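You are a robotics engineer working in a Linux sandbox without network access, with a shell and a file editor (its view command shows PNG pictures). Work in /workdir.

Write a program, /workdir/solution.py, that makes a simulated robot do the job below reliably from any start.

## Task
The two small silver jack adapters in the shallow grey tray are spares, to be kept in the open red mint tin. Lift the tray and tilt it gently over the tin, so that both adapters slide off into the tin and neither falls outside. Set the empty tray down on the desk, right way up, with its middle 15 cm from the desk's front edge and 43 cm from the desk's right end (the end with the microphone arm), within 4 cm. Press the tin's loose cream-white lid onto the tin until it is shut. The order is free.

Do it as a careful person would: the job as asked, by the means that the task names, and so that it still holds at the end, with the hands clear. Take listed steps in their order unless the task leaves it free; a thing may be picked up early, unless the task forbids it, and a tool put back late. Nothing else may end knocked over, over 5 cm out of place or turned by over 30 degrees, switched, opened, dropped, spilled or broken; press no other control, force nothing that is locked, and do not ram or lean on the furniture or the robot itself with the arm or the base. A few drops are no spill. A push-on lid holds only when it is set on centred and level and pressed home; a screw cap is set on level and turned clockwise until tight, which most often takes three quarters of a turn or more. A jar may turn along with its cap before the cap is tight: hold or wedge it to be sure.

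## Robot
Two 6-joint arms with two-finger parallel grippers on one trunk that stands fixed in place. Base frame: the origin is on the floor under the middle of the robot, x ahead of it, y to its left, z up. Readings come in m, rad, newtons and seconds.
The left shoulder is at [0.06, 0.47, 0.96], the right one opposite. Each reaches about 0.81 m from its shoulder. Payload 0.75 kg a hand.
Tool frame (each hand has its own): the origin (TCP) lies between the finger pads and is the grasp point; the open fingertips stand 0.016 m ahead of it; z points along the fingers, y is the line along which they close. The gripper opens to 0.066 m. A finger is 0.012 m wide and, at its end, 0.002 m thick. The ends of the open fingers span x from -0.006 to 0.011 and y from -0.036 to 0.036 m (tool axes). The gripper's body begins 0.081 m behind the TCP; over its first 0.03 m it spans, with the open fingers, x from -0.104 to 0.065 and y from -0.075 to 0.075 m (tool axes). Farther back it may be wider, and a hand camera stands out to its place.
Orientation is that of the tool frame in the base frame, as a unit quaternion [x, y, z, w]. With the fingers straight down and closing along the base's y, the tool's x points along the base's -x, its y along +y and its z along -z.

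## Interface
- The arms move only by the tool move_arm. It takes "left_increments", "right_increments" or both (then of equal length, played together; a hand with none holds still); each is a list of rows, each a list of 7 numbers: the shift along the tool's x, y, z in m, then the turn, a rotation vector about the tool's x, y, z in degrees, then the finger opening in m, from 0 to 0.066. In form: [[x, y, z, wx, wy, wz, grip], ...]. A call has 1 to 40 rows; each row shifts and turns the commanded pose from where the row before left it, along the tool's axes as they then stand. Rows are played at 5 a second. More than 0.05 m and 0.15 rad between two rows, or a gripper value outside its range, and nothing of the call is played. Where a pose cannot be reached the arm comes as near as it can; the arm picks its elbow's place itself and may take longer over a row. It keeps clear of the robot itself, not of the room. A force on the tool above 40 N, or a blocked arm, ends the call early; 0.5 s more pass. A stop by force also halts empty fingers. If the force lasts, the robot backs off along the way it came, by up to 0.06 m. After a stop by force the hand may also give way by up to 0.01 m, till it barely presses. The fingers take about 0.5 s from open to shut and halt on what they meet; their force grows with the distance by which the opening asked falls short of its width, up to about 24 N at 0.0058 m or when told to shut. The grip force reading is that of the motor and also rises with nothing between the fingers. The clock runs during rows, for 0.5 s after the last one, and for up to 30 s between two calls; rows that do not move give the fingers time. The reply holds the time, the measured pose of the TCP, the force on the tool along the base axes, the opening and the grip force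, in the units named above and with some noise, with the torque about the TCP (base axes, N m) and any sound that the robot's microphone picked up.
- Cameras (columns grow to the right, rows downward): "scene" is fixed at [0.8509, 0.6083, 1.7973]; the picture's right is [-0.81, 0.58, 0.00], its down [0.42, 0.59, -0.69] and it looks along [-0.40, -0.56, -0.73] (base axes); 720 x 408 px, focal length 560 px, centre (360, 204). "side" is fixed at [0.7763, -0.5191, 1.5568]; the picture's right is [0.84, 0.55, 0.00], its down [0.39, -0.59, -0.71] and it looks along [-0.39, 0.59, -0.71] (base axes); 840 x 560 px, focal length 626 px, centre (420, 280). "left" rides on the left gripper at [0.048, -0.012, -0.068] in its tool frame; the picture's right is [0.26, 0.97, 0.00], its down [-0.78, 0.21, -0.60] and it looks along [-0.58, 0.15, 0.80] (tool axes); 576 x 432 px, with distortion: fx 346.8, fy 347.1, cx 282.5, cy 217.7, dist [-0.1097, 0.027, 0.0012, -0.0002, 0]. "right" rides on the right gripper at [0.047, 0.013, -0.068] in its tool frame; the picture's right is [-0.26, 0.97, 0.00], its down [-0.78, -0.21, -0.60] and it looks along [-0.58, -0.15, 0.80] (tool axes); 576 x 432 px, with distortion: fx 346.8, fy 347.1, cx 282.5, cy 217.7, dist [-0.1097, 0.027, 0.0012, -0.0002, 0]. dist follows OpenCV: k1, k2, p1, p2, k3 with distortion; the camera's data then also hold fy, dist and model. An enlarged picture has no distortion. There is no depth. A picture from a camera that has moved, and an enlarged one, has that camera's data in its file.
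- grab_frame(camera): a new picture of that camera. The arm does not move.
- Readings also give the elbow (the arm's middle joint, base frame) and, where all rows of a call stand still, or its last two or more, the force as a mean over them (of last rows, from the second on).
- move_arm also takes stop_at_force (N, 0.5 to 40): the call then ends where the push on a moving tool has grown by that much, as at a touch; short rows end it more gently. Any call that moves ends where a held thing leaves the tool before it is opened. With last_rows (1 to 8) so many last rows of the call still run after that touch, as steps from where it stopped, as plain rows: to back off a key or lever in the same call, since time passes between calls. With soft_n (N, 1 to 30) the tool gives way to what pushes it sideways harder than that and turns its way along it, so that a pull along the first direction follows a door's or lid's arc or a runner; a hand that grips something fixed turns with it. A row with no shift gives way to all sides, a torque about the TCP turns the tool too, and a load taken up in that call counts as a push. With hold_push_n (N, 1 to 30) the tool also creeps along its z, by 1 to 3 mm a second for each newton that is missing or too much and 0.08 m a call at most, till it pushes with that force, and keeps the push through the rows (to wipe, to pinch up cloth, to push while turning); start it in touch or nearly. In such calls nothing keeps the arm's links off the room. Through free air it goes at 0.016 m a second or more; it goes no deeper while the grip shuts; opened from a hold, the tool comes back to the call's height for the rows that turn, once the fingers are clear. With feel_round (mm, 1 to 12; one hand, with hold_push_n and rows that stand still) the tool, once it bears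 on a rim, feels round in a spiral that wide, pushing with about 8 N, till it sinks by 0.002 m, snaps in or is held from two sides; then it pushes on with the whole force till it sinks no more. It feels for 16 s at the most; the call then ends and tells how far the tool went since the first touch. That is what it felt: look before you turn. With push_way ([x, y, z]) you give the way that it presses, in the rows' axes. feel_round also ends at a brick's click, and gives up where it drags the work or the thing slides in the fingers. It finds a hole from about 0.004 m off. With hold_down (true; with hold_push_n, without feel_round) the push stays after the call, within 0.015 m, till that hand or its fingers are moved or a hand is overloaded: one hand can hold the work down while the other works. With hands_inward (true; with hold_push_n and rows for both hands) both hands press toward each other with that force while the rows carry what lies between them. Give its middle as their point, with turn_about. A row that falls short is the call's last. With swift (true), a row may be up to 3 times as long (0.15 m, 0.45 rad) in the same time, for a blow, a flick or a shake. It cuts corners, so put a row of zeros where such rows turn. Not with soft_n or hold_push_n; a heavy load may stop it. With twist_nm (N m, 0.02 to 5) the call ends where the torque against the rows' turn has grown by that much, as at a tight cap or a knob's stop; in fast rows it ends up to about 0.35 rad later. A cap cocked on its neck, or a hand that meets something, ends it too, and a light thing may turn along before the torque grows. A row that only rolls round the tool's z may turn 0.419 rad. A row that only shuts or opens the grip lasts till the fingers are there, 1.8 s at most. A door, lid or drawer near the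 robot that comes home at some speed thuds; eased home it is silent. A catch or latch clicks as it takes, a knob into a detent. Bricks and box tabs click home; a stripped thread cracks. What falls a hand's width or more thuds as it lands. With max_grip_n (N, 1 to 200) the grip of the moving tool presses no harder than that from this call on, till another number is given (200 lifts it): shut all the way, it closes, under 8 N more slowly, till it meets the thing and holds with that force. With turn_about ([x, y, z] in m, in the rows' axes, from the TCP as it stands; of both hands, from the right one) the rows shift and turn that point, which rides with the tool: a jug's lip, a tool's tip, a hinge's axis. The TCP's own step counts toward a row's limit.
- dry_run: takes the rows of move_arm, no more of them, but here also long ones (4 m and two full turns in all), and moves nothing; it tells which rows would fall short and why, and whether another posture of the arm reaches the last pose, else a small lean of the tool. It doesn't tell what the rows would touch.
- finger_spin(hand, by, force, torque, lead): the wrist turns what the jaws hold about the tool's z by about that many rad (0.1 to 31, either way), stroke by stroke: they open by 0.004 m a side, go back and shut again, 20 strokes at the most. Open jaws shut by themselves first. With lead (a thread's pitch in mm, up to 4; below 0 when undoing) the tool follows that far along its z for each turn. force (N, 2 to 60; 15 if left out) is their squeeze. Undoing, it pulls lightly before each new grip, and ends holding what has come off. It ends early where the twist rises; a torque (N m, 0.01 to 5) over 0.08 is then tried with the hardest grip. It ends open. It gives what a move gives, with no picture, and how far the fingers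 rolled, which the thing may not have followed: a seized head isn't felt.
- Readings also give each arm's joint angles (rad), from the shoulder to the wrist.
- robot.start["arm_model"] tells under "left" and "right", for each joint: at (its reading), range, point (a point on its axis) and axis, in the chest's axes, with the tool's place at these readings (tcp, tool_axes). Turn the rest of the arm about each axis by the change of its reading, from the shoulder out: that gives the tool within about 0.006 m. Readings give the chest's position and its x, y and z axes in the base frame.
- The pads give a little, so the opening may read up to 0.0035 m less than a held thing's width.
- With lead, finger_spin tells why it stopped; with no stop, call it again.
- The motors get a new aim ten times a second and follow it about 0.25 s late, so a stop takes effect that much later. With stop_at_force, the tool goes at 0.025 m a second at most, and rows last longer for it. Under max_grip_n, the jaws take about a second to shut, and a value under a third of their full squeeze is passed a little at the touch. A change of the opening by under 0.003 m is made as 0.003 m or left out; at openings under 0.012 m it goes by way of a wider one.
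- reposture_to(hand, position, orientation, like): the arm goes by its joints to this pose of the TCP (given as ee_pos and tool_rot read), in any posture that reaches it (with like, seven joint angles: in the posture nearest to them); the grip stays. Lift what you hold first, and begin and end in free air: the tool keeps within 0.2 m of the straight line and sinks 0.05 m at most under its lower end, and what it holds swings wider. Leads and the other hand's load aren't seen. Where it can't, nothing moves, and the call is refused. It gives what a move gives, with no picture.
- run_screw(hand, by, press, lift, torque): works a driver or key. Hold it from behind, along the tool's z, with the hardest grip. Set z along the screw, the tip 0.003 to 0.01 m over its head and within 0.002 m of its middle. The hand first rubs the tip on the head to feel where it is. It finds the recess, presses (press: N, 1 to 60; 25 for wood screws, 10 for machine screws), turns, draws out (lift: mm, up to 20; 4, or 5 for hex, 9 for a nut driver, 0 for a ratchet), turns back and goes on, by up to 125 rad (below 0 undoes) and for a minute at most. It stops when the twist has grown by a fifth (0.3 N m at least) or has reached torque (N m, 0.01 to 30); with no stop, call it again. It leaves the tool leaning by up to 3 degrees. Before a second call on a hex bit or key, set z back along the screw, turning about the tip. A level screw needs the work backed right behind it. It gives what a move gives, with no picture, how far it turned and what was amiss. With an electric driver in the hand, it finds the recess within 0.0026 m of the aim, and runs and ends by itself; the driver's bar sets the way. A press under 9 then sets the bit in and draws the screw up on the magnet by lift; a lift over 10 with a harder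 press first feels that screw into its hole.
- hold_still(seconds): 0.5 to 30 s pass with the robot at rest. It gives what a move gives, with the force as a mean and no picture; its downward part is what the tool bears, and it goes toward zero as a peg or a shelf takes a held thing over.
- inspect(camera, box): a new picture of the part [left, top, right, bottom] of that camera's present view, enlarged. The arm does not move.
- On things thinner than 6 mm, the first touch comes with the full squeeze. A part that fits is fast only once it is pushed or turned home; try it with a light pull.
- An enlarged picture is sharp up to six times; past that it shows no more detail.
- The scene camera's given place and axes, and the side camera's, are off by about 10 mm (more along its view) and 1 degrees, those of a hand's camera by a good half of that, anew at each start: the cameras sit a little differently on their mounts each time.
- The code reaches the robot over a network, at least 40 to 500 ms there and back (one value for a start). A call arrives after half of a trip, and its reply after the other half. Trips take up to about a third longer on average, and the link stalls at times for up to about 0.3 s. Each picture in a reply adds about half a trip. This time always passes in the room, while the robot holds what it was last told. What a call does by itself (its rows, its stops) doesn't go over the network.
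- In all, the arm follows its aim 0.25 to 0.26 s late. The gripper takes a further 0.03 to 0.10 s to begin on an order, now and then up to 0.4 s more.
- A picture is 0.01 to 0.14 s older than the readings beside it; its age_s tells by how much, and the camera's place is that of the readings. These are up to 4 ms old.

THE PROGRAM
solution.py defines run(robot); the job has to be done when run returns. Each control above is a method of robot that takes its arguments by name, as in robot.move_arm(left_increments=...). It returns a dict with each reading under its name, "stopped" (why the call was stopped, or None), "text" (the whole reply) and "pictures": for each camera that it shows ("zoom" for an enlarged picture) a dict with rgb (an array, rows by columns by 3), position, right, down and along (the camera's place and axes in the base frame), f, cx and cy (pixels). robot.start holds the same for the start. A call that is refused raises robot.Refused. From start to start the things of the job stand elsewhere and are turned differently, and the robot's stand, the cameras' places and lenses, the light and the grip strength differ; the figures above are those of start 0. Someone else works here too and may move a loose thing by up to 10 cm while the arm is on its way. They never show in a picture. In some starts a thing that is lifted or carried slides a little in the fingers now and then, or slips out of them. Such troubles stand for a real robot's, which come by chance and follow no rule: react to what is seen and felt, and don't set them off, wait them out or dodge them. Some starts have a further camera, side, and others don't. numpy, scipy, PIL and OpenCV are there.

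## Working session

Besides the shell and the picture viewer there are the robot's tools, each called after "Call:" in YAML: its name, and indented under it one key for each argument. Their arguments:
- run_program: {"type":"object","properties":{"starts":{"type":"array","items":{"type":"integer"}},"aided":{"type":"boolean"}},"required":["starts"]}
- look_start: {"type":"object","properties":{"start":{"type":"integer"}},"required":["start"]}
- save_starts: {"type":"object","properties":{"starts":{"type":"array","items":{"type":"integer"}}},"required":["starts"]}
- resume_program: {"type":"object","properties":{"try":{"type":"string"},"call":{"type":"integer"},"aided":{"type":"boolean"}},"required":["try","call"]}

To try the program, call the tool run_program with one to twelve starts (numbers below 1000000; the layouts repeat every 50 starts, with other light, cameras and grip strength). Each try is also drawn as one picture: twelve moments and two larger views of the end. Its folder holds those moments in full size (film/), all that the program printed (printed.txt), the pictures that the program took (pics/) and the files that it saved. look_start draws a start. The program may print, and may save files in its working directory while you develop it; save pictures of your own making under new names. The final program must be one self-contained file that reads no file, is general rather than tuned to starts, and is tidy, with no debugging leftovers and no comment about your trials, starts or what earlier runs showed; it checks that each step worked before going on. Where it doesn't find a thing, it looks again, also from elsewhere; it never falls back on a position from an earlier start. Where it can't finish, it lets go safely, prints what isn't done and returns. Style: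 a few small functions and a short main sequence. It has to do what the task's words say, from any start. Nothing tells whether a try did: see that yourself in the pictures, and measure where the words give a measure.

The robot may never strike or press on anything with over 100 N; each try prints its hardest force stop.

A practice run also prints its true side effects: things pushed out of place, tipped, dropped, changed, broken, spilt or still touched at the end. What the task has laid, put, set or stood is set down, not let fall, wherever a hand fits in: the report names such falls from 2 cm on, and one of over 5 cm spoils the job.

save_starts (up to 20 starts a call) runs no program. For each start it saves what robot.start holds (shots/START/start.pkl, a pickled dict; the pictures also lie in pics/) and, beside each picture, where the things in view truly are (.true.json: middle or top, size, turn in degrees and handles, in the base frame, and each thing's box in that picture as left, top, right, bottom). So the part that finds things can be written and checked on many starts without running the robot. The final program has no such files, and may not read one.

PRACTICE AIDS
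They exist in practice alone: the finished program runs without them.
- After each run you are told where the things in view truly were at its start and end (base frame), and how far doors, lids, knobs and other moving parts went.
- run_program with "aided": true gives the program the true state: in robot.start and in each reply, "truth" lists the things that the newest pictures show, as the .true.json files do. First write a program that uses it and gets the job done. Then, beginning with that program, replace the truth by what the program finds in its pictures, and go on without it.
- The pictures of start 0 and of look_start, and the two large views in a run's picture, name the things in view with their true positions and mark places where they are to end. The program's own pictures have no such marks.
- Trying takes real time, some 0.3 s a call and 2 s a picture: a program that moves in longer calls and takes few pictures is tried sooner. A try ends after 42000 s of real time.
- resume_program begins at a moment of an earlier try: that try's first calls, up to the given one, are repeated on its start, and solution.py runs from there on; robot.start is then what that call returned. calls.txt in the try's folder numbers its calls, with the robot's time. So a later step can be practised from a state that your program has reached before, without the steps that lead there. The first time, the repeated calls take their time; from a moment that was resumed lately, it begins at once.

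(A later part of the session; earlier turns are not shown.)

Call:
run_program:
  starts: [166,168,170,172,175,178,181,183,186,188,290,197]

```text
start 166: the program ran to its end; ended at 484 s after 382 calls; force stops 0; side effects: none; picture: runs/068_start166/film.png
truly, at the start (base frame, m): badge blank tray middle [0.4, -0.13, 0.807], turned -90.0 degrees; mint tin middle [0.359, 0.052, 0.835], turned 101.0 degrees; jack adapter middle [0.4, -0.146, 0.809], turned -90.0 degrees; jack adapter middle [0.409, -0.121, 0.809], turned -90.0 degrees; studio desk top [0.42, 0.04, 0.8], turned -90.0 degrees; microphone boom middle [0.422, -0.286, 1.223], turned to 45.0 degrees (shut -5.0, open 45.0); mint tin lid middle [0.4, 0.15, 0.806], turned -90.0 degrees; gate pedal footswitch middle [0.566, -0.142, 0.847], slid to -0.0 (shut 0.0, open 0.004); headphones middle [0.421, 0.395, 0.842], turned -70.0 degrees; chorus pedal footswitch middle [0.596, -0.067, 0.847], slid to -0.0 (shut 0.0, open 0.004); preamp power switch middle [0.632, -0.239, 0.911], turned to 38.0 degrees (shut 0.0, open 38.0); full stop key middle [0.291, 0.104, 0.678], slid to -0.0 (shut 0.0, open 0.002); comma key middle [0.291, 0.123, 0.678], slid to -0.0 (shut 0.0, open 0.002); slash key middle [0.291, 0.084, 0.678], slid to -0.0 (shut 0.0, open 0.002)
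truly, at the end (base frame, m): badge blank tray middle [0.384, -0.254, 0.807], turned -121.0 degrees; mint tin middle [0.351, 0.061, 0.835], turned 101.0 degrees; jack adapter middle [0.348, 0.073, 0.808], turned 157.0 degrees; jack adapter middle [0.35, 0.06, 0.814], turned -135.0 degrees; studio desk top [0.42, 0.04, 0.8], turned -90.0 degrees; headphones middle [0.421, 0.395, 0.842], turned -70.0 degrees; mint tin lid middle [0.351, 0.061, 0.876], turned -80.0 degrees; microphone arm middle [0.295, -0.579, 0.965], turned to -20.0 degrees (shut -20.0, open 80.0); microphone boom middle [0.422, -0.286, 1.223], turned to 45.0 degrees (shut -5.0, open 45.0); left shift key middle [0.291, 0.285, 0.678], slid to -0.0 (shut 0.0, open 0.002); z key middle [0.291, 0.26, 0.678], slid to -0.0 (shut 0.0, open 0.002); x key middle [0.291, 0.24, 0.678], slid to -0.0 (shut 0.0, open 0.002); c key middle [0.291, 0.221, 0.678], slid to -0.0 (shut 0.0, open 0.002); v key middle [0.291, 0.201, 0.678], slid to -0.0 (shut 0.0, open 0.002); b key middle [0.291, 0.182, 0.678], slid to -0.0 (shut 0.0, open 0.002); space bar middle [0.267, 0.16, 0.678], slid to -0.0 (shut 0.0, open 0.002)
truly, parts that move: microphone boom turns from -5 (shut) to 45 (open) degrees: 45 at the start, 45 to 45 on the way, 45 at the end; gate pedal footswitch slides from 0 (shut) to 4 (open) mm: -0 at the start, -0 to -0 on the way, -0 at the end; chorus pedal footswitch slides from 0 (shut) to 4 (open) mm: -0 at the start, -0 to -0 on the way, -0 at the end; preamp power switch turns from 0 (shut) to 38 (open) degrees: 38 at the start, 38 to 38 on the way, 38 at the end; full stop key slides from 0 (shut) to 2 (open) mm: -0 at the start, -0 to -0 on the way, -0 at the end; comma key slides from 0 (shut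) to 2 (open) mm: -0 at the start, -0 to -0 on the way, -0 at the end; slash key slides from 0 (shut) to 2 (open) mm: -0 at the start, -0 to -0 on the way, -0 at the end; microphone arm turns from -20 (shut) to 80 (open) degrees: -20 at the start, -20 to -20 on the way, -20 at the end
Trouble: the lid is not heard to snap home.
The job is done.

start 168: the program ran to its end; ended at 454 s after 324 calls; force stops 0; side effects: none; picture: runs/068_start168/film.png
truly, at the start (base frame, m): badge blank tray middle [0.5, -0.13, 0.807], turned -90.0 degrees; mint tin middle [0.422, 0.06, 0.835], turned 8.0 degrees; jack adapter middle [0.5, -0.146, 0.809], turned -90.0 degrees; jack adapter middle [0.509, -0.121, 0.809], turned -90.0 degrees; studio desk top [0.52, 0.04, 0.8], turned -90.0 degrees; microphone boom middle [0.522, -0.286, 1.223], turned to 45.0 degrees (shut -5.0, open 45.0); mint tin lid middle [0.5, 0.15, 0.806], turned -90.0 degrees; headphones middle [0.521, 0.394, 0.842], turned -70.0 degrees
truly, at the end (base frame, m): badge blank tray middle [0.483, -0.255, 0.807], turned -113.0 degrees; mint tin middle [0.421, 0.05, 0.835], turned 10.0 degrees; jack adapter middle [0.419, 0.034, 0.808], turned -168.0 degrees; jack adapter middle [0.427, 0.049, 0.808], turned 3.0 degrees; studio desk top [0.52, 0.04, 0.8], turned -90.0 degrees; headphones middle [0.521, 0.394, 0.842], turned -70.0 degrees; mint tin lid middle [0.421, 0.05, 0.876], turned 8.0 degrees; microphone arm middle [0.394, -0.579, 0.965], turned to -20.0 degrees (shut -20.0, open 80.0); microphone boom middle [0.522, -0.286, 1.223], turned to 45.0 degrees (shut -5.0, open 45.0); computer mouse middle [0.44, -0.43, 0.679], turned -98.0 degrees; right arrow key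 middle [0.367, -0.041, 0.678], slid to -0.0 (shut 0.0, open 0.002); down arrow key middle [0.367, -0.022, 0.678], slid to -0.0 (shut 0.0, open 0.002); up arrow key middle [0.387, -0.022, 0.678], slid to -0.0 (shut 0.0, open 0.002); headphone lead middle [0.496, 0.573, 0.808]; computer keyboard middle [0.409, 0.12, 0.667], turned -90.0 degrees; left arrow key middle [0.367, -0.002, 0.678], slid to -0.0 (shut 0.0, open 0.002)
truly, parts that move: microphone boom turns from -5 (shut) to 45 (open) degrees: 45 at the start, 45 to 45 on the way, 45 at the end; microphone arm turns from -20 (shut) to 80 (open) degrees: -20 at the start, -20 to -20 on the way, -20 at the end; function key slides from 0 (shut) to 2 (open) mm: -0 at the start, -0 to -0 on the way, -0 at the end; left alt key slides from 0 (shut) to 2 (open) mm: -0 at the start, -0 to -0 on the way, -0 at the end; space bar slides from 0 (shut) to 2 (open) mm: -0 at the start, -0 to -0 on the way, -0 at the end; left control key slides from 0 (shut) to 2 (open) mm: -0 at the start, -0 to -0 on the way, -0 at the end; right alt key slides from 0 (shut) to 2 (open) mm: -0 at the start, -0 to -0 on the way, -0 at the end; right control key slides from 0 (shut) to 2 (open) mm: -0 at the start, -0 to -0 on the way, -0 at the end
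The job is done.

start 170: the program ran to its end; ended at 387 s after 333 calls; force stops 0; side effects: none; picture: runs/068_start170/film.png
truly, at the start (base frame, m): badge blank tray middle [0.4, -0.08, 0.807], turned -90.0 degrees; mint tin middle [0.358, 0.068, 0.835], turned -51.0 degrees; jack adapter middle [0.4, -0.096, 0.809], turned -90.0 degrees; jack adapter middle [0.409, -0.071, 0.809], turned -90.0 degrees; studio desk top [0.42, 0.09, 0.8], turned -90.0 degrees; microphone boom middle [0.422, -0.236, 1.223], turned to 45.0 degrees (shut -5.0, open 45.0); mint tin lid middle [0.4, 0.2, 0.806], turned -90.0 degrees; gate pedal footswitch middle [0.566, -0.092, 0.847], slid to -0.0 (shut 0.0, open 0.004); preamp power switch middle [0.632, -0.189, 0.911], turned to 38.0 degrees (shut 0.0, open 38.0); headphones middle [0.421, 0.445, 0.842], turned -70.0 degrees; chorus pedal footswitch middle [0.596, -0.017, 0.847], slid to -0.0 (shut 0.0, open 0.004)
truly, at the end (base frame, m): badge blank tray middle [0.378, -0.203, 0.807], turned -115.0 degrees; mint tin middle [0.357, 0.065, 0.835], turned -53.0 degrees; jack adapter middle [0.345, 0.053, 0.808], turned 128.0 degrees; jack adapter middle [0.361, 0.07, 0.808], turned -38.0 degrees; studio desk top [0.42, 0.09, 0.8], turned -90.0 degrees; headphones middle [0.421, 0.445, 0.842], turned -70.0 degrees; microphone arm middle [0.295, -0.529, 0.965], turned to -20.0 degrees (shut -20.0, open 80.0); mint tin lid middle [0.357, 0.065, 0.876], turned -51.0 degrees; microphone boom middle [0.422, -0.236, 1.223], turned to 45.0 degrees (shut -5.0, open 45.0); function key middle [0.267, 0.282, 0.678], slid to -0.0 (shut 0.0, open 0.002); space bar middle [0.267, 0.21, 0.678], slid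 to -0.0 (shut 0.0, open 0.002); right alt key middle [0.267, 0.134, 0.678], slid to -0.0 (shut 0.0, open 0.002); computer keyboard middle [0.309, 0.17, 0.667], turned -90.0 degrees; right control key middle [0.267, 0.104, 0.678], slid to -0.0 (shut 0.0, open 0.002); vocal microphone lead middle [0.448, -0.558, 0.824]; right arrow key middle [0.267, 0.009, 0.678], slid to -0.0 (shut 0.0, open 0.002)
truly, parts that move: microphone boom turns from -5 (shut) to 45 (open) degrees: 45 at the start, 45 to 45 on the way, 45 at the end; gate pedal footswitch slides from 0 (shut) to 4 (open) mm: -0 at the start, -0 to -0 on the way, -0 at the end; preamp power switch turns from 0 (shut) to 38 (open) degrees: 38 at the start, 38 to 38 on the way, 38 at the end; chorus pedal footswitch slides from 0 (shut) to 4 (open) mm: -0 at the start, -0 to -0 on the way, -0 at the end; microphone arm turns from -20 (shut) to 80 (open) degrees: -20 at the start, -20 to -20 on the way, -20 at the end; space bar slides from 0 (shut) to 2 (open) mm: -0 at the start, -0 to -0 on the way, -0 at the end; right alt key slides from 0 (shut) to 2 (open) mm: -0 at the start, -0 to -0 on the way, -0 at the end; function key slides from 0 (shut) to 2 (open) mm: -0 at the start, -0 to -0 on the way, -0 at the end
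The job is done.

start 172: the program ran to its end; ended at 388 s after 318 calls; force stops 0; side effects: none; picture: runs/068_start172/film.png
truly, at the start (base frame, m): badge blank tray middle [0.4, -0.13, 0.807], turned -90.0 degrees; mint tin middle [0.494, 0.075, 0.835], turned -135.0 degrees; jack adapter middle [0.4, -0.146, 0.809], turned -90.0 degrees; jack adapter middle [0.409, -0.121, 0.809], turned -90.0 degrees; studio desk top [0.42, 0.04, 0.8], turned -90.0 degrees; microphone boom middle [0.422, -0.286, 1.223], turned to 45.0 degrees (shut -5.0, open 45.0); mint tin lid middle [0.4, 0.15, 0.806], turned -90.0 degrees; gate pedal footswitch middle [0.566, -0.142, 0.847], slid to -0.0 (shut 0.0, open 0.004); headphones middle [0.421, 0.395, 0.842], turned -70.0 degrees; preamp power switch middle [0.632, -0.239, 0.911], turned to 38.0 degrees (shut 0.0, open 38.0); chorus pedal footswitch middle [0.596, -0.067, 0.847], slid to -0.0 (shut 0.0, open 0.004)
truly, at the end (base frame, m): badge blank tray middle [0.405, -0.256, 0.807], turned -114.0 degrees; mint tin middle [0.494, 0.08, 0.835], turned -138.0 degrees; jack adapter middle [0.498, 0.068, 0.808], turned -141.0 degrees; jack adapter middle [0.483, 0.092, 0.808], turned 44.0 degrees; studio desk top [0.42, 0.04, 0.8], turned -90.0 degrees; headphones middle [0.421, 0.395, 0.842], turned -70.0 degrees; microphone arm middle [0.295, -0.579, 0.965], turned to -20.0 degrees (shut -20.0, open 80.0); microphone boom middle [0.422, -0.286, 1.223], turned to 45.0 degrees (shut -5.0, open 45.0); mint tin lid middle [0.494, 0.08, 0.876], turned -137.0 degrees; right arrow key middle [0.267, -0.041, 0.678], slid to -0.0 (shut 0.0, open 0.002); headphone lead middle [0.395, 0.573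, 0.808]; gate pedal footswitch middle [0.566, -0.142, 0.847], slid to -0.0 (shut 0.0, open 0.004); down arrow key middle [0.267, -0.022, 0.678], slid to -0.0 (shut 0.0, open 0.002); computer keyboard middle [0.309, 0.12, 0.667], turned -90.0 degrees; left arrow key middle [0.267, -0.002, 0.678], slid to -0.0 (shut 0.0, open 0.002); preamp pad switch middle [0.632, -0.329, 0.902], turned to -0.0 degrees (shut 0.0, open 38.0)
truly, parts that move: microphone boom turns from -5 (shut) to 45 (open) degrees: 45 at the start, 45 to 45 on the way, 45 at the end; gate pedal footswitch slides from 0 (shut) to 4 (open) mm: -0 at the start, -0 to -0 on the way, -0 at the end; preamp power switch turns from 0 (shut) to 38 (open) degrees: 38 at the start, 38 to 38 on the way, 38 at the end; chorus pedal footswitch slides from 0 (shut) to 4 (open) mm: -0 at the start, -0 to -0 on the way, -0 at the end; microphone arm turns from -20 (shut) to 80 (open) degrees: -20 at the start, -20 to -20 on the way, -20 at the end; monitor controller mono switch turns from 0 (shut) to 38 (open) degrees: -0 at the start, -0 to -0 on the way, -0 at the end; function key slides from 0 (shut) to 2 (open) mm: -0 at the start, -0 to -0 on the way, -0 at the end; space bar slides from 0 (shut) to 2 (open) mm: -0 at the start, -0 to -0 on the way, -0 at the end
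The job is done.

start 175: the program ran to its end; ended at 809 s after 498 calls; force stops 0; side effects: none; picture: runs/068_start175/film.png
truly, at the start (base frame, m): badge blank tray middle [0.5, -0.18, 0.807], turned -90.0 degrees; mint tin middle [0.598, 0.013, 0.835], turned 69.0 degrees; jack adapter middle [0.5, -0.196, 0.809], turned -90.0 degrees; jack adapter middle [0.509, -0.171, 0.809], turned -90.0 degrees; studio desk top [0.52, -0.01, 0.8], turned -90.0 degrees; microphone boom middle [0.522, -0.336, 1.223], turned to 45.0 degrees (shut -5.0, open 45.0); mint tin lid middle [0.5, 0.1, 0.806], turned -90.0 degrees; headphones middle [0.521, 0.344, 0.842], turned -70.0 degrees
truly, at the end (base frame, m): badge blank tray middle [0.469, -0.3, 0.807], turned -118.0 degrees; mint tin middle [0.611, 0.005, 0.835], turned 62.0 degrees; jack adapter middle [0.607, 0.008, 0.808], turned 78.0 degrees; jack adapter middle [0.621, 0.003, 0.808], turned 76.0 degrees; studio desk top [0.52, -0.01, 0.8], turned -90.0 degrees; headphones middle [0.521, 0.344, 0.842], turned -70.0 degrees; right arrow key middle [0.367, -0.091, 0.678], slid to -0.0 (shut 0.0, open 0.002); down arrow key middle [0.367, -0.072, 0.678], slid to -0.0 (shut 0.0, open 0.002); headphone lead middle [0.496, 0.523, 0.808]; microphone arm middle [0.394, -0.629, 0.965], turned to -20.0 degrees (shut -20.0, open 80.0); up arrow key middle [0.387, -0.072, 0.678], slid to -0.0 (shut 0.0, open 0.002); left arrow key middle [0.367, -0.052, 0.678], slid to -0.0 (shut 0.0, open 0.002); microphone boom middle [0.522, -0.336, 1.223], turned to 45.0 degrees (shut -5.0, open 45.0); computer mouse middle [0.44, -0.48, 0.679], turned -98.0 degrees; right control key middle [0.367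, 0.004, 0.678], slid to -0.0 (shut 0.0, open 0.002); right shift key middle [0.391, -0.006, 0.678], slid to -0.0 (shut 0.0, open 0.002)
truly, parts that move: microphone boom turns from -5 (shut) to 45 (open) degrees: 45 at the start, 45 to 45 on the way, 45 at the end; left alt key slides from 0 (shut) to 2 (open) mm: -0 at the start, -0 to -0 on the way, -0 at the end; left control key slides from 0 (shut) to 2 (open) mm: -0 at the start, -0 to -0 on the way, -0 at the end; function key slides from 0 (shut) to 2 (open) mm: -0 at the start, -0 to -0 on the way, -0 at the end; space bar slides from 0 (shut) to 2 (open) mm: -0 at the start, -0 to -0 on the way, -0 at the end; m key slides from 0 (shut) to 2 (open) mm: -0 at the start, -0 to -0 on the way, -0 at the end; comma key slides from 0 (shut) to 2 (open) mm: -0 at the start, -0 to -0 on the way, -0 at the end; full stop key slides from 0 (shut) to 2 (open) mm: -0 at the start, -0 to -0 on the way, -0 at the end
Trouble: the tin is not seen where it should be.
Trouble: the tin is not seen where it should be.
Trouble: the left arm has stopped in row 5 (left hand): the held thing left the tool; the commanded pose is now the measured one.
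The job is done.

start 178: the program ran to its end; ended at 561 s after 392 calls; force stops 0; side effects: none; picture: runs/068_start178/film.png
truly, at the start (base frame, m): badge blank tray middle [0.5, -0.13, 0.807], turned -90.0 degrees; mint tin middle [0.595, 0.12, 0.835], turned -8.0 degrees; jack adapter middle [0.5, -0.146, 0.809], turned -90.0 degrees; jack adapter middle [0.509, -0.121, 0.809], turned -90.0 degrees; studio desk top [0.52, 0.04, 0.8], turned -90.0 degrees; microphone boom middle [0.522, -0.286, 1.223], turned to 45.0 degrees (shut -5.0, open 45.0); mint tin lid middle [0.5, 0.15, 0.806], turned -90.0 degrees; headphones middle [0.521, 0.394, 0.842], turned -70.0 degrees
truly, at the end (base frame, m): badge blank tray middle [0.48, -0.248, 0.807], turned -118.0 degrees; mint tin middle [0.591, 0.112, 0.835], turned -9.0 degrees; jack adapter middle [0.584, 0.097, 0.808], turned 170.0 degrees; jack adapter middle [0.591, 0.117, 0.808], turned 148.0 degrees; studio desk top [0.52, 0.04, 0.8], turned -90.0 degrees; headphones middle [0.521, 0.394, 0.842], turned -70.0 degrees; microphone arm middle [0.394, -0.579, 0.965], turned to -20.0 degrees (shut -20.0, open 80.0); microphone boom middle [0.522, -0.286, 1.223], turned to 45.0 degrees (shut -5.0, open 45.0); computer mouse middle [0.44, -0.43, 0.679], turned -98.0 degrees; right arrow key middle [0.367, -0.041, 0.678], slid to -0.0 (shut 0.0, open 0.002); mint tin lid middle [0.591, 0.113, 0.876], turned -9.0 degrees; down arrow key middle [0.367, -0.022, 0.678], slid to -0.0 (shut 0.0, open 0.002); headphone lead middle [0.496, 0.573, 0.808]; up arrow key middle [0.387, -0.022, 0.678], slid to -0.0 (shut 0.0, open 0.002); computer keyboard middle [0.409, 0.12, 0.667],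 turned -90.0 degrees; left arrow key middle [0.367, -0.002, 0.678], slid to -0.0 (shut 0.0, open 0.002)
truly, parts that move: microphone boom turns from -5 (shut) to 45 (open) degrees: 45 at the start, 45 to 45 on the way, 45 at the end; microphone arm turns from -20 (shut) to 80 (open) degrees: -20 at the start, -20 to -20 on the way, -20 at the end; function key slides from 0 (shut) to 2 (open) mm: -0 at the start, -0 to -0 on the way, -0 at the end; space bar slides from 0 (shut) to 2 (open) mm: -0 at the start, -0 to -0 on the way, -0 at the end; left alt key slides from 0 (shut) to 2 (open) mm: -0 at the start, -0 to -0 on the way, -0 at the end; left control key slides from 0 (shut) to 2 (open) mm: -0 at the start, -0 to -0 on the way, -0 at the end; right alt key slides from 0 (shut) to 2 (open) mm: -0 at the start, -0 to -0 on the way, -0 at the end; slash key slides from 0 (shut) to 2 (open) mm: -0 at the start, -0 to -0 on the way, -0 at the end
Trouble: the right arm has stopped in row 6 (right hand): the held thing left the tool; the commanded pose is now the measured one.
Trouble: the right arm has stopped in row 1 (right hand): the held thing left the tool; the commanded pose is now the measured one.
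The job is done.

start 181: the program ran to its end; ended at 399 s after 317 calls; force stops 0; side effects: none; picture: runs/068_start181/film.png
truly, at the start (base frame, m): badge blank tray middle [0.5, -0.18, 0.807], turned -90.0 degrees; mint tin middle [0.582, 0.093, 0.835], turned -54.0 degrees; jack adapter middle [0.5, -0.196, 0.809], turned -90.0 degrees; jack adapter middle [0.509, -0.171, 0.809], turned -90.0 degrees; studio desk top [0.52, -0.01, 0.8], turned -90.0 degrees; microphone boom middle [0.522, -0.336, 1.223], turned to 45.0 degrees (shut -5.0, open 45.0); mint tin lid middle [0.5, 0.1, 0.806], turned -90.0 degrees; headphones middle [0.521, 0.345, 0.842], turned -70.0 degrees
truly, at the end (base frame, m): badge blank tray middle [0.479, -0.31, 0.807], turned -115.0 degrees; mint tin middle [0.584, 0.093, 0.835], turned -56.0 degrees; jack adapter middle [0.592, 0.106, 0.808], turned 124.0 degrees; jack adapter middle [0.574, 0.09, 0.808], turned 108.0 degrees; studio desk top [0.52, -0.01, 0.8], turned -90.0 degrees; headphones middle [0.521, 0.345, 0.842], turned -70.0 degrees; right arrow key middle [0.367, -0.091, 0.678], slid to -0.0 (shut 0.0, open 0.002); microphone arm middle [0.395, -0.629, 0.965], turned to -20.0 degrees (shut -20.0, open 80.0); down arrow key middle [0.367, -0.072, 0.678], slid to -0.0 (shut 0.0, open 0.002); headphone lead middle [0.495, 0.523, 0.808]; up arrow key middle [0.387, -0.072, 0.678], slid to -0.0 (shut 0.0, open 0.002); microphone boom middle [0.522, -0.336, 1.223], turned to 45.0 degrees (shut -5.0, open 45.0); left arrow key middle [0.367, -0.052, 0.678], slid to -0.0 (shut 0.0, open 0.002); computer mouse middle [0.44, -0.48, 0.679], turned -98.0 degrees; mint tin lid middle [0.584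, 0.093, 0.876], turned -54.0 degrees; right shift key middle [0.391, -0.006, 0.678], slid to -0.0 (shut 0.0, open 0.002)
truly, parts that move: microphone boom turns from -5 (shut) to 45 (open) degrees: 45 at the start, 45 to 45 on the way, 45 at the end; left alt key slides from 0 (shut) to 2 (open) mm: -0 at the start, -0 to -0 on the way, -0 at the end; left control key slides from 0 (shut) to 2 (open) mm: -0 at the start, -0 to -0 on the way, -0 at the end; function key slides from 0 (shut) to 2 (open) mm: -0 at the start, -0 to -0 on the way, -0 at the end; space bar slides from 0 (shut) to 2 (open) mm: -0 at the start, -0 to -0 on the way, -0 at the end; full stop key slides from 0 (shut) to 2 (open) mm: -0 at the start, -0 to -0 on the way, -0 at the end; right alt key slides from 0 (shut) to 2 (open) mm: -0 at the start, -0 to -0 on the way, -0 at the end; slash key slides from 0 (shut) to 2 (open) mm: -0 at the start, -0 to -0 on the way, -0 at the end
The job is done.

start 183: the program ran to its end; ended at 523 s after 329 calls; force stops 0; side effects: none; picture: runs/068_start183/film.png
truly, at the start (base frame, m): badge blank tray middle [0.45, -0.08, 0.807], turned -90.0 degrees; mint tin middle [0.404, 0.107, 0.835], turned -16.0 degrees; jack adapter middle [0.45, -0.096, 0.809], turned -90.0 degrees; jack adapter middle [0.459, -0.071, 0.809], turned -90.0 degrees; studio desk top [0.47, 0.09, 0.8], turned -90.0 degrees; microphone boom middle [0.472, -0.236, 1.223], turned to 45.0 degrees (shut -5.0, open 45.0); mint tin lid middle [0.45, 0.2, 0.806], turned -90.0 degrees; gate pedal footswitch middle [0.616, -0.092, 0.847], slid to -0.0 (shut 0.0, open 0.004)
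truly, at the end (base frame, m): badge blank tray middle [0.425, -0.195, 0.807], turned -109.0 degrees; mint tin middle [0.399, 0.097, 0.835], turned -16.0 degrees; jack adapter middle [0.398, 0.11, 0.808], turned 158.0 degrees; jack adapter middle [0.397, 0.095, 0.808], turned 147.0 degrees; studio desk top [0.47, 0.09, 0.8], turned -90.0 degrees; microphone arm middle [0.345, -0.529, 0.965], turned to -20.0 degrees (shut -20.0, open 80.0); mint tin lid middle [0.399, 0.097, 0.876], turned -19.0 degrees; headphones middle [0.471, 0.445, 0.842], turned -70.0 degrees; microphone boom middle [0.472, -0.236, 1.223], turned to 45.0 degrees (shut -5.0, open 45.0); computer mouse middle [0.39, -0.38, 0.679], turned -98.0 degrees; space bar middle [0.317, 0.21, 0.678], slid to -0.0 (shut 0.0, open 0.002); right alt key middle [0.317, 0.134, 0.678], slid to -0.0 (shut 0.0, open 0.002); computer keyboard middle [0.359, 0.17, 0.667], turned -90.0 degrees; right control key middle [0.317, 0.104, 0.678], slid to -0.0 (shut 0.0, open 0.002); right arrow key middle [0.317, 0.009, 0.678], slid to -0.0 (shut 0.0, open 0.002); vocal microphone lead middle [0.498, -0.558, 0.824]
truly, parts that move: microphone boom turns from -5 (shut) to 45 (open) degrees: 45 at the start, 45 to 45 on the way, 45 at the end; gate pedal footswitch slides from 0 (shut) to 4 (open) mm: -0 at the start, -0 to -0 on the way, -0 at the end; microphone arm turns from -20 (shut) to 80 (open) degrees: -20 at the start, -20 to -20 on the way, -20 at the end; space bar slides from 0 (shut) to 2 (open) mm: -0 at the start, -0 to -0 on the way, -0 at the end; m key slides from 0 (shut) to 2 (open) mm: -0 at the start, -0 to -0 on the way, -0 at the end; n key slides from 0 (shut) to 2 (open) mm: -0 at the start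, -0 to -0 on the way, -0 at the end; comma key slides from 0 (shut) to 2 (open) mm: -0 at the start, -0 to -0 on the way, -0 at the end; b key slides from 0 (shut) to 2 (open) mm: -0 at the start, -0 to -0 on the way, -0 at the end
The job is done.

start 186: the program ran to its end; ended at 505 s after 322 calls; force stops 0; side effects: none; picture: runs/068_start186/film.png
truly, at the start (base frame, m): badge blank tray middle [0.5, -0.08, 0.807], turned -90.0 degrees; mint tin middle [0.565, 0.072, 0.835], turned -153.0 degrees; jack adapter middle [0.5, -0.096, 0.809], turned -90.0 degrees; jack adapter middle [0.509, -0.071, 0.809], turned -90.0 degrees; studio desk top [0.52, 0.09, 0.8], turned -90.0 degrees; microphone boom middle [0.522, -0.236, 1.223], turned to 45.0 degrees (shut -5.0, open 45.0); mint tin lid middle [0.5, 0.2, 0.806], turned -90.0 degrees
truly, at the end (base frame, m): badge blank tray middle [0.484, -0.189, 0.807], turned -117.0 degrees; mint tin middle [0.568, 0.055, 0.835], turned -153.0 degrees; jack adapter middle [0.562, 0.057, 0.808], turned -4.0 degrees; jack adapter middle [0.582, 0.062, 0.815], turned 141.0 degrees; studio desk top [0.52, 0.09, 0.8], turned -90.0 degrees; microphone arm middle [0.395, -0.529, 0.965], turned to -20.0 degrees (shut -20.0, open 80.0); headphones middle [0.521, 0.445, 0.842], turned -70.0 degrees; computer mouse middle [0.44, -0.38, 0.679], turned -98.0 degrees; microphone boom middle [0.522, -0.236, 1.223], turned to 45.0 degrees (shut -5.0, open 45.0); computer keyboard middle [0.409, 0.17, 0.667], turned -90.0 degrees; mint tin lid middle [0.568, 0.055, 0.876], turned -155.0 degrees
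truly, parts that move: microphone boom turns from -5 (shut) to 45 (open) degrees: 45 at the start, 45 to 45 on the way, 45 at the end; microphone arm turns from -20 (shut) to 80 (open) degrees: -20 at the start, -20 to -20 on the way, -20 at the end; space bar slides from 0 (shut) to 2 (open) mm: -0 at the start, -0 to -0 on the way, -0 at the end; function key slides from 0 (shut) to 2 (open) mm: -0 at the start, -0 to -0 on the way, -0 at the end; right alt key slides from 0 (shut) to 2 (open) mm: -0 at the start, -0 to -0 on the way, -0 at the end; left alt key slides from 0 (shut) to 2 (open) mm: -0 at the start, -0 to -0 on the way, -0 at the end; right control key slides from 0 (shut) to 2 (open) mm: -0 at the start, -0 to -0 on the way, -0 at the end; left control key slides from 0 (shut) to 2 (open) mm: -0 at the start, -0 to -0 on the way, -0 at the end
Trouble: the right arm has stopped in row 1 (right hand): the held thing left the tool; the commanded pose is now the measured one.
The job is done.

start 188: the program ran to its end; ended at 436 s after 336 calls; force stops 0; side effects: none; picture: runs/068_start188/film.png
truly, at the start (base frame, m): badge blank tray middle [0.4, -0.13, 0.807], turned -90.0 degrees; mint tin middle [0.547, 0.079, 0.835], turned -82.0 degrees; jack adapter middle [0.4, -0.146, 0.809], turned -90.0 degrees; jack adapter middle [0.409, -0.121, 0.809], turned -90.0 degrees; studio desk top [0.42, 0.04, 0.8], turned -90.0 degrees; microphone boom middle [0.422, -0.286, 1.223], turned to 45.0 degrees (shut -5.0, open 45.0); mint tin lid middle [0.4, 0.15, 0.806], turned -90.0 degrees; headphones middle [0.421, 0.394, 0.842], turned -70.0 degrees; gate pedal footswitch middle [0.566, -0.142, 0.847], slid to -0.0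 (shut 0.0, open 0.004)
truly, at the end (base frame, m): badge blank tray middle [0.39, -0.26, 0.807], turned -110.0 degrees; mint tin middle [0.534, 0.1, 0.835], turned -86.0 degrees; jack adapter middle [0.541, 0.1, 0.808], turned 117.0 degrees; jack adapter middle [0.521, 0.103, 0.808], turned 103.0 degrees; studio desk top [0.42, 0.04, 0.8], turned -90.0 degrees; headphones middle [0.421, 0.394, 0.842], turned -70.0 degrees; microphone arm middle [0.294, -0.579, 0.965], turned to -20.0 degrees (shut -20.0, open 80.0); microphone boom middle [0.422, -0.286, 1.223], turned to 45.0 degrees (shut -5.0, open 45.0); space bar middle [0.267, 0.16, 0.678], slid to -0.0 (shut 0.0, open 0.002); mint tin lid middle [0.534, 0.1, 0.876], turned -81.0 degrees; right arrow key middle [0.267, -0.041, 0.678], slid to -0.0 (shut 0.0, open 0.002); headphone lead middle [0.396, 0.573, 0.808]; gate pedal footswitch middle [0.566, -0.142, 0.847], slid to -0.0 (shut 0.0, open 0.004); down arrow key middle [0.267, -0.022, 0.678], slid to -0.0 (shut 0.0, open 0.002); computer keyboard middle [0.309, 0.12, 0.667], turned -90.0 degrees; right alt key middle [0.267, 0.084, 0.678], slid to -0.0 (shut 0.0, open 0.002)
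truly, parts that move: microphone boom turns from -5 (shut) to 45 (open) degrees: 45 at the start, 45 to 45 on the way, 45 at the end; gate pedal footswitch slides from 0 (shut) to 4 (open) mm: -0 at the start, -0 to -0 on the way, -0 at the end; microphone arm turns from -20 (shut) to 80 (open) degrees: -20 at the start, -20 to -20 on the way, -20 at the end; function key slides from 0 (shut) to 2 (open) mm: -0 at the start, -0 to -0 on the way, -0 at the end; space bar slides from 0 (shut) to 2 (open) mm: -0 at the start, -0 to -0 on the way, -0 at the end; left alt key slides from 0 (shut) to 2 (open) mm: -0 at the start, -0 to -0 on the way, -0 at the end; left control key slides from 0 (shut) to 2 (open) mm: -0 at the start, -0 to -0 on the way, -0 at the end; right alt key slides from 0 (shut) to 2 (open) mm: -0 at the start, -0 to -0 on the way, -0 at the end
The job is done.

start 290: the program ran to its end; ended at 567 s after 391 calls; force stops 0; side effects: none; picture: runs/068_start290/film.png
truly, at the start (base frame, m): badge blank tray middle [0.5, -0.18, 0.807], turned -90.0 degrees; mint tin middle [0.408, -0.095, 0.835], turned 86.0 degrees; jack adapter middle [0.5, -0.196, 0.809], turned -90.0 degrees; jack adapter middle [0.509, -0.171, 0.809], turned -90.0 degrees; studio desk top [0.52, -0.01, 0.8], turned -90.0 degrees; microphone boom middle [0.522, -0.336, 1.223], turned to 45.0 degrees (shut -5.0, open 45.0); mint tin lid middle [0.5, 0.1, 0.806], turned -90.0 degrees
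truly, at the end (base frame, m): badge blank tray middle [0.474, -0.296, 0.807], turned -116.0 degrees; mint tin middle [0.421, -0.101, 0.835], turned 83.0 degrees; jack adapter middle [0.423, -0.101, 0.808], turned 77.0 degrees; jack adapter middle [0.408, -0.093, 0.827], turned -83.0 degrees; studio desk top [0.52, -0.01, 0.8], turned -90.0 degrees; mint tin lid middle [0.421, -0.101, 0.876], turned -96.0 degrees; headphones middle [0.521, 0.345, 0.842], turned -70.0 degrees; right arrow key middle [0.367, -0.091, 0.678], slid to -0.0 (shut 0.0, open 0.002); down arrow key middle [0.367, -0.072, 0.678], slid to -0.0 (shut 0.0, open 0.002); up arrow key middle [0.387, -0.072, 0.678], slid to -0.0 (shut 0.0, open 0.002); left arrow key middle [0.367, -0.052, 0.678], slid to -0.0 (shut 0.0, open 0.002); headphone lead middle [0.495, 0.523, 0.808]; microphone arm middle [0.395, -0.629, 0.965], turned to -20.0 degrees (shut -20.0, open 80.0); microphone boom middle [0.522, -0.336, 1.223], turned to 45.0 degrees (shut -5.0, open 45.0); computer mouse middle [0.44, -0.48, 0.679], turned -98.0 degrees; right shift key middle [0.391, -0.006, 0.678], slid to -0.0 (shut 0.0, open 0.002)
truly, parts that move: microphone boom turns from -5 (shut) to 45 (open) degrees: 45 at the start, 45 to 45 on the way, 45 at the end; left alt key slides from 0 (shut) to 2 (open) mm: -0 at the start, -0 to -0 on the way, -0 at the end; function key slides from 0 (shut) to 2 (open) mm: -0 at the start, -0 to -0 on the way, -0 at the end; left control key slides from 0 (shut) to 2 (open) mm: -0 at the start, -0 to -0 on the way, -0 at the end; space bar slides from 0 (shut) to 2 (open) mm: -0 at the start, -0 to -0 on the way, -0 at the end; n key slides from 0 (shut) to 2 (open) mm: -0 at the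 start, -0 to -0 on the way, -0 at the end; m key slides from 0 (shut) to 2 (open) mm: -0 at the start, -0 to -0 on the way, -0 at the end; comma key slides from 0 (shut) to 2 (open) mm: -0 at the start, -0 to -0 on the way, -0 at the end
Trouble: the right arm has stopped in row 6 (right hand): the held thing left the tool; the commanded pose is now the measured one.
The job is done.

start 197: the program ran to its end; ended at 388 s after 316 calls; force stops 0; side effects: none; picture: runs/068_start197/film.png
truly, at the start (base frame, m): badge blank tray middle [0.45, -0.13, 0.807], turned -90.0 degrees; mint tin middle [0.401, 0.032, 0.835], turned -177.0 degrees; jack adapter middle [0.45, -0.146, 0.809], turned -90.0 degrees; jack adapter middle [0.459, -0.121, 0.809], turned -90.0 degrees; studio desk top [0.47, 0.04, 0.8], turned -90.0 degrees; microphone boom middle [0.472, -0.286, 1.223], turned to 45.0 degrees (shut -5.0, open 45.0); mint tin lid middle [0.45, 0.15, 0.806], turned -90.0 degrees; gate pedal footswitch middle [0.616, -0.142, 0.847], slid to -0.0 (shut 0.0, open 0.004); headphones middle [0.471, 0.394, 0.842], turned -70.0 degrees; preamp power switch middle [0.682, -0.24, 0.911], turned to 38.0 degrees (shut 0.0, open 38.0); microphone arm middle [0.344, -0.579, 0.965], turned to -20.0 degrees (shut -20.0, open 80.0); preamp phantom switch middle [0.682, -0.285, 0.902], turned to -0.0 degrees (shut 0.0, open 38.0)
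truly, at the end (base frame, m): badge blank tray middle [0.435, -0.255, 0.807], turned -115.0 degrees; mint tin middle [0.381, 0.112, 0.835], turned -177.0 degrees; jack adapter middle [0.383, 0.128, 0.808], turned 6.0 degrees; jack adapter middle [0.376, 0.103, 0.808], turned 24.0 degrees; studio desk top [0.47, 0.04, 0.8], turned -90.0 degrees; mint tin lid middle [0.38, 0.113, 0.876], turned -177.0 degrees; headphones middle [0.471, 0.394, 0.842], turned -70.0 degrees; microphone arm middle [0.344, -0.579, 0.965], turned to -20.0 degrees (shut -20.0, open 80.0); microphone boom middle [0.472, -0.286, 1.223], turned to 45.0 degrees (shut -5.0, open 45.0); computer mouse middle [0.39, -0.43, 0.679], turned -98.0 degrees; right arrow key middle [0.317, -0.041, 0.678], slid to -0.0 (shut 0.0, open 0.002); down arrow key middle [0.317, -0.022, 0.678], slid to -0.0 (shut 0.0, open 0.002); right alt key middle [0.317, 0.084, 0.678], slid to -0.0 (shut 0.0, open 0.002); computer keyboard middle [0.359, 0.12, 0.667], turned -90.0 degrees; left arrow key middle [0.317, -0.002, 0.678], slid to -0.0 (shut 0.0, open 0.002); right control key middle [0.317, 0.054, 0.678], slid to -0.0 (shut 0.0, open 0.002)
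truly, parts that move: microphone boom turns from -5 (shut) to 45 (open) degrees: 45 at the start, 45 to 45 on the way, 45 at the end; gate pedal footswitch slides from 0 (shut) to 4 (open) mm: -0 at the start, -0 to -0 on the way, -0 at the end; preamp power switch turns from 0 (shut) to 38 (open) degrees: 38 at the start, 38 to 38 on the way, 38 at the end; microphone arm turns from -20 (shut) to 80 (open) degrees: -20 at the start, -20 to -20 on the way, -20 at the end; preamp phantom switch turns from 0 (shut) to 38 (open) degrees: -0 at the start, -0 to -0 on the way, -0 at the end; function key slides from 0 (shut) to 2 (open) mm: -0 at the start, -0 to -0 on the way, -0 at the end; space bar slides from 0 (shut) to 2 (open) mm: -0 at the start, -0 to -0 on the way, -0 at the end; left alt key slides from 0 (shut) to 2 (open) mm: -0 at the start, -0 to -0 on the way, -0 at the end
Trouble: the tin is not seen where it should be.
The job is done.
```

View /workdir/runs/068_start175/film.png

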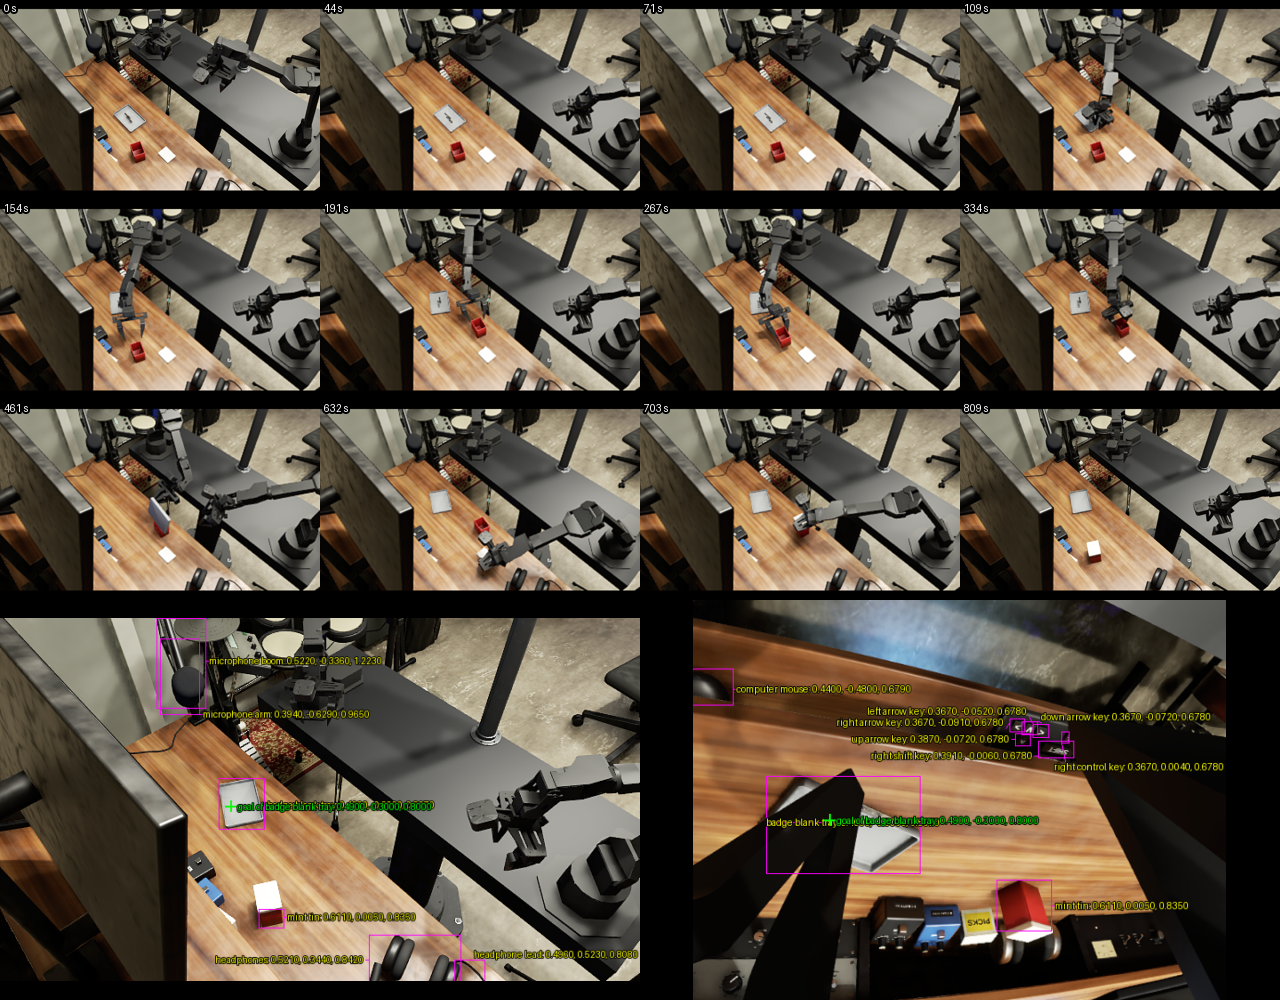

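View /workdir/runs/068_start197/film.png

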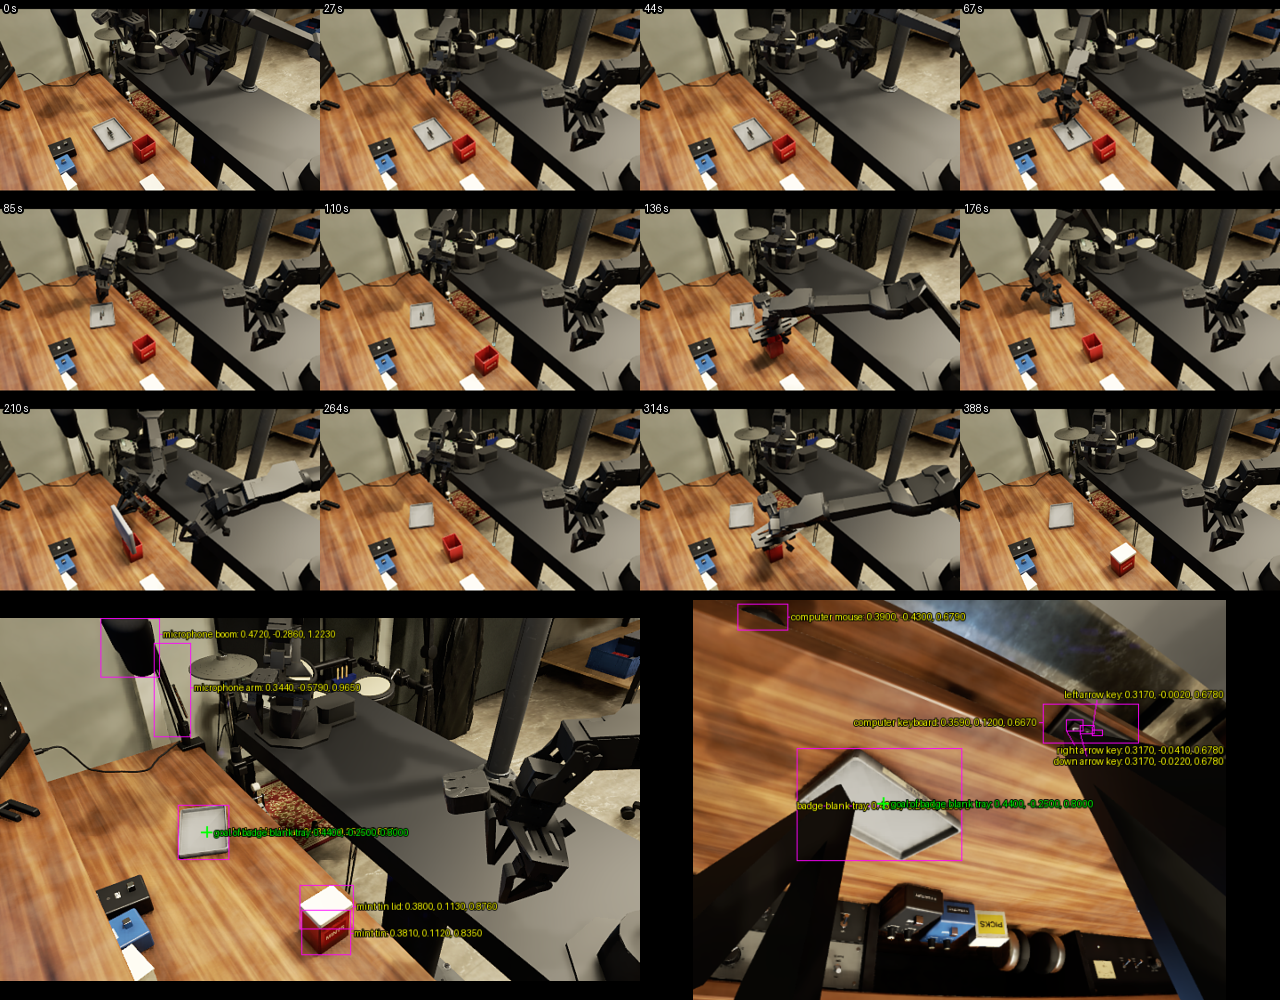

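```bash
cd /workdir; sed -n 1,30p solution.py; grep -n "#" solution.py | cut -c1-130 | sed -n 1,200p | grep -i -E "start|run |runs|trial|earlier|debug|todo|seen in|showed"; md5sum solution.py
```

```text
"""Pour two jack adapters from a tray into a tin, set the tray down and shut the tin.

The arms' readings are some degrees off, so each grasp, the pouring and the lid are steered by
what the hands' cameras see of the things themselves. The main sequence is run, at the end.

Poses are 4 x 4 matrices in the base frame, lengths are in metres and angles in degrees.
A thing's frame lies in the middle of its underside, with x along its length.
"""
import re
from collections import namedtuple
from contextlib import suppress
from functools import partial
from itertools import product

import cv2
import numpy as np
from numpy.linalg import inv, norm
from scipy.ndimage import binary_opening, gaussian_filter1d
from scipy.spatial.distance import cdist
from scipy.spatial.transform import Rotation


class Trouble(Exception):
    """A step did not work."""


# ---------------------------------------------------------------- poses

def frame(rotation=np.eye(3), position=(0, 0, 0)):
    T = np.eye(4)
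992:        self.along = None  # where the adapters were last seen in the tray
994:        self.both_in = False  # whether both adapters have been seen in the tin
2b6711550440223cbd967a671cf2134b  solution.py
```

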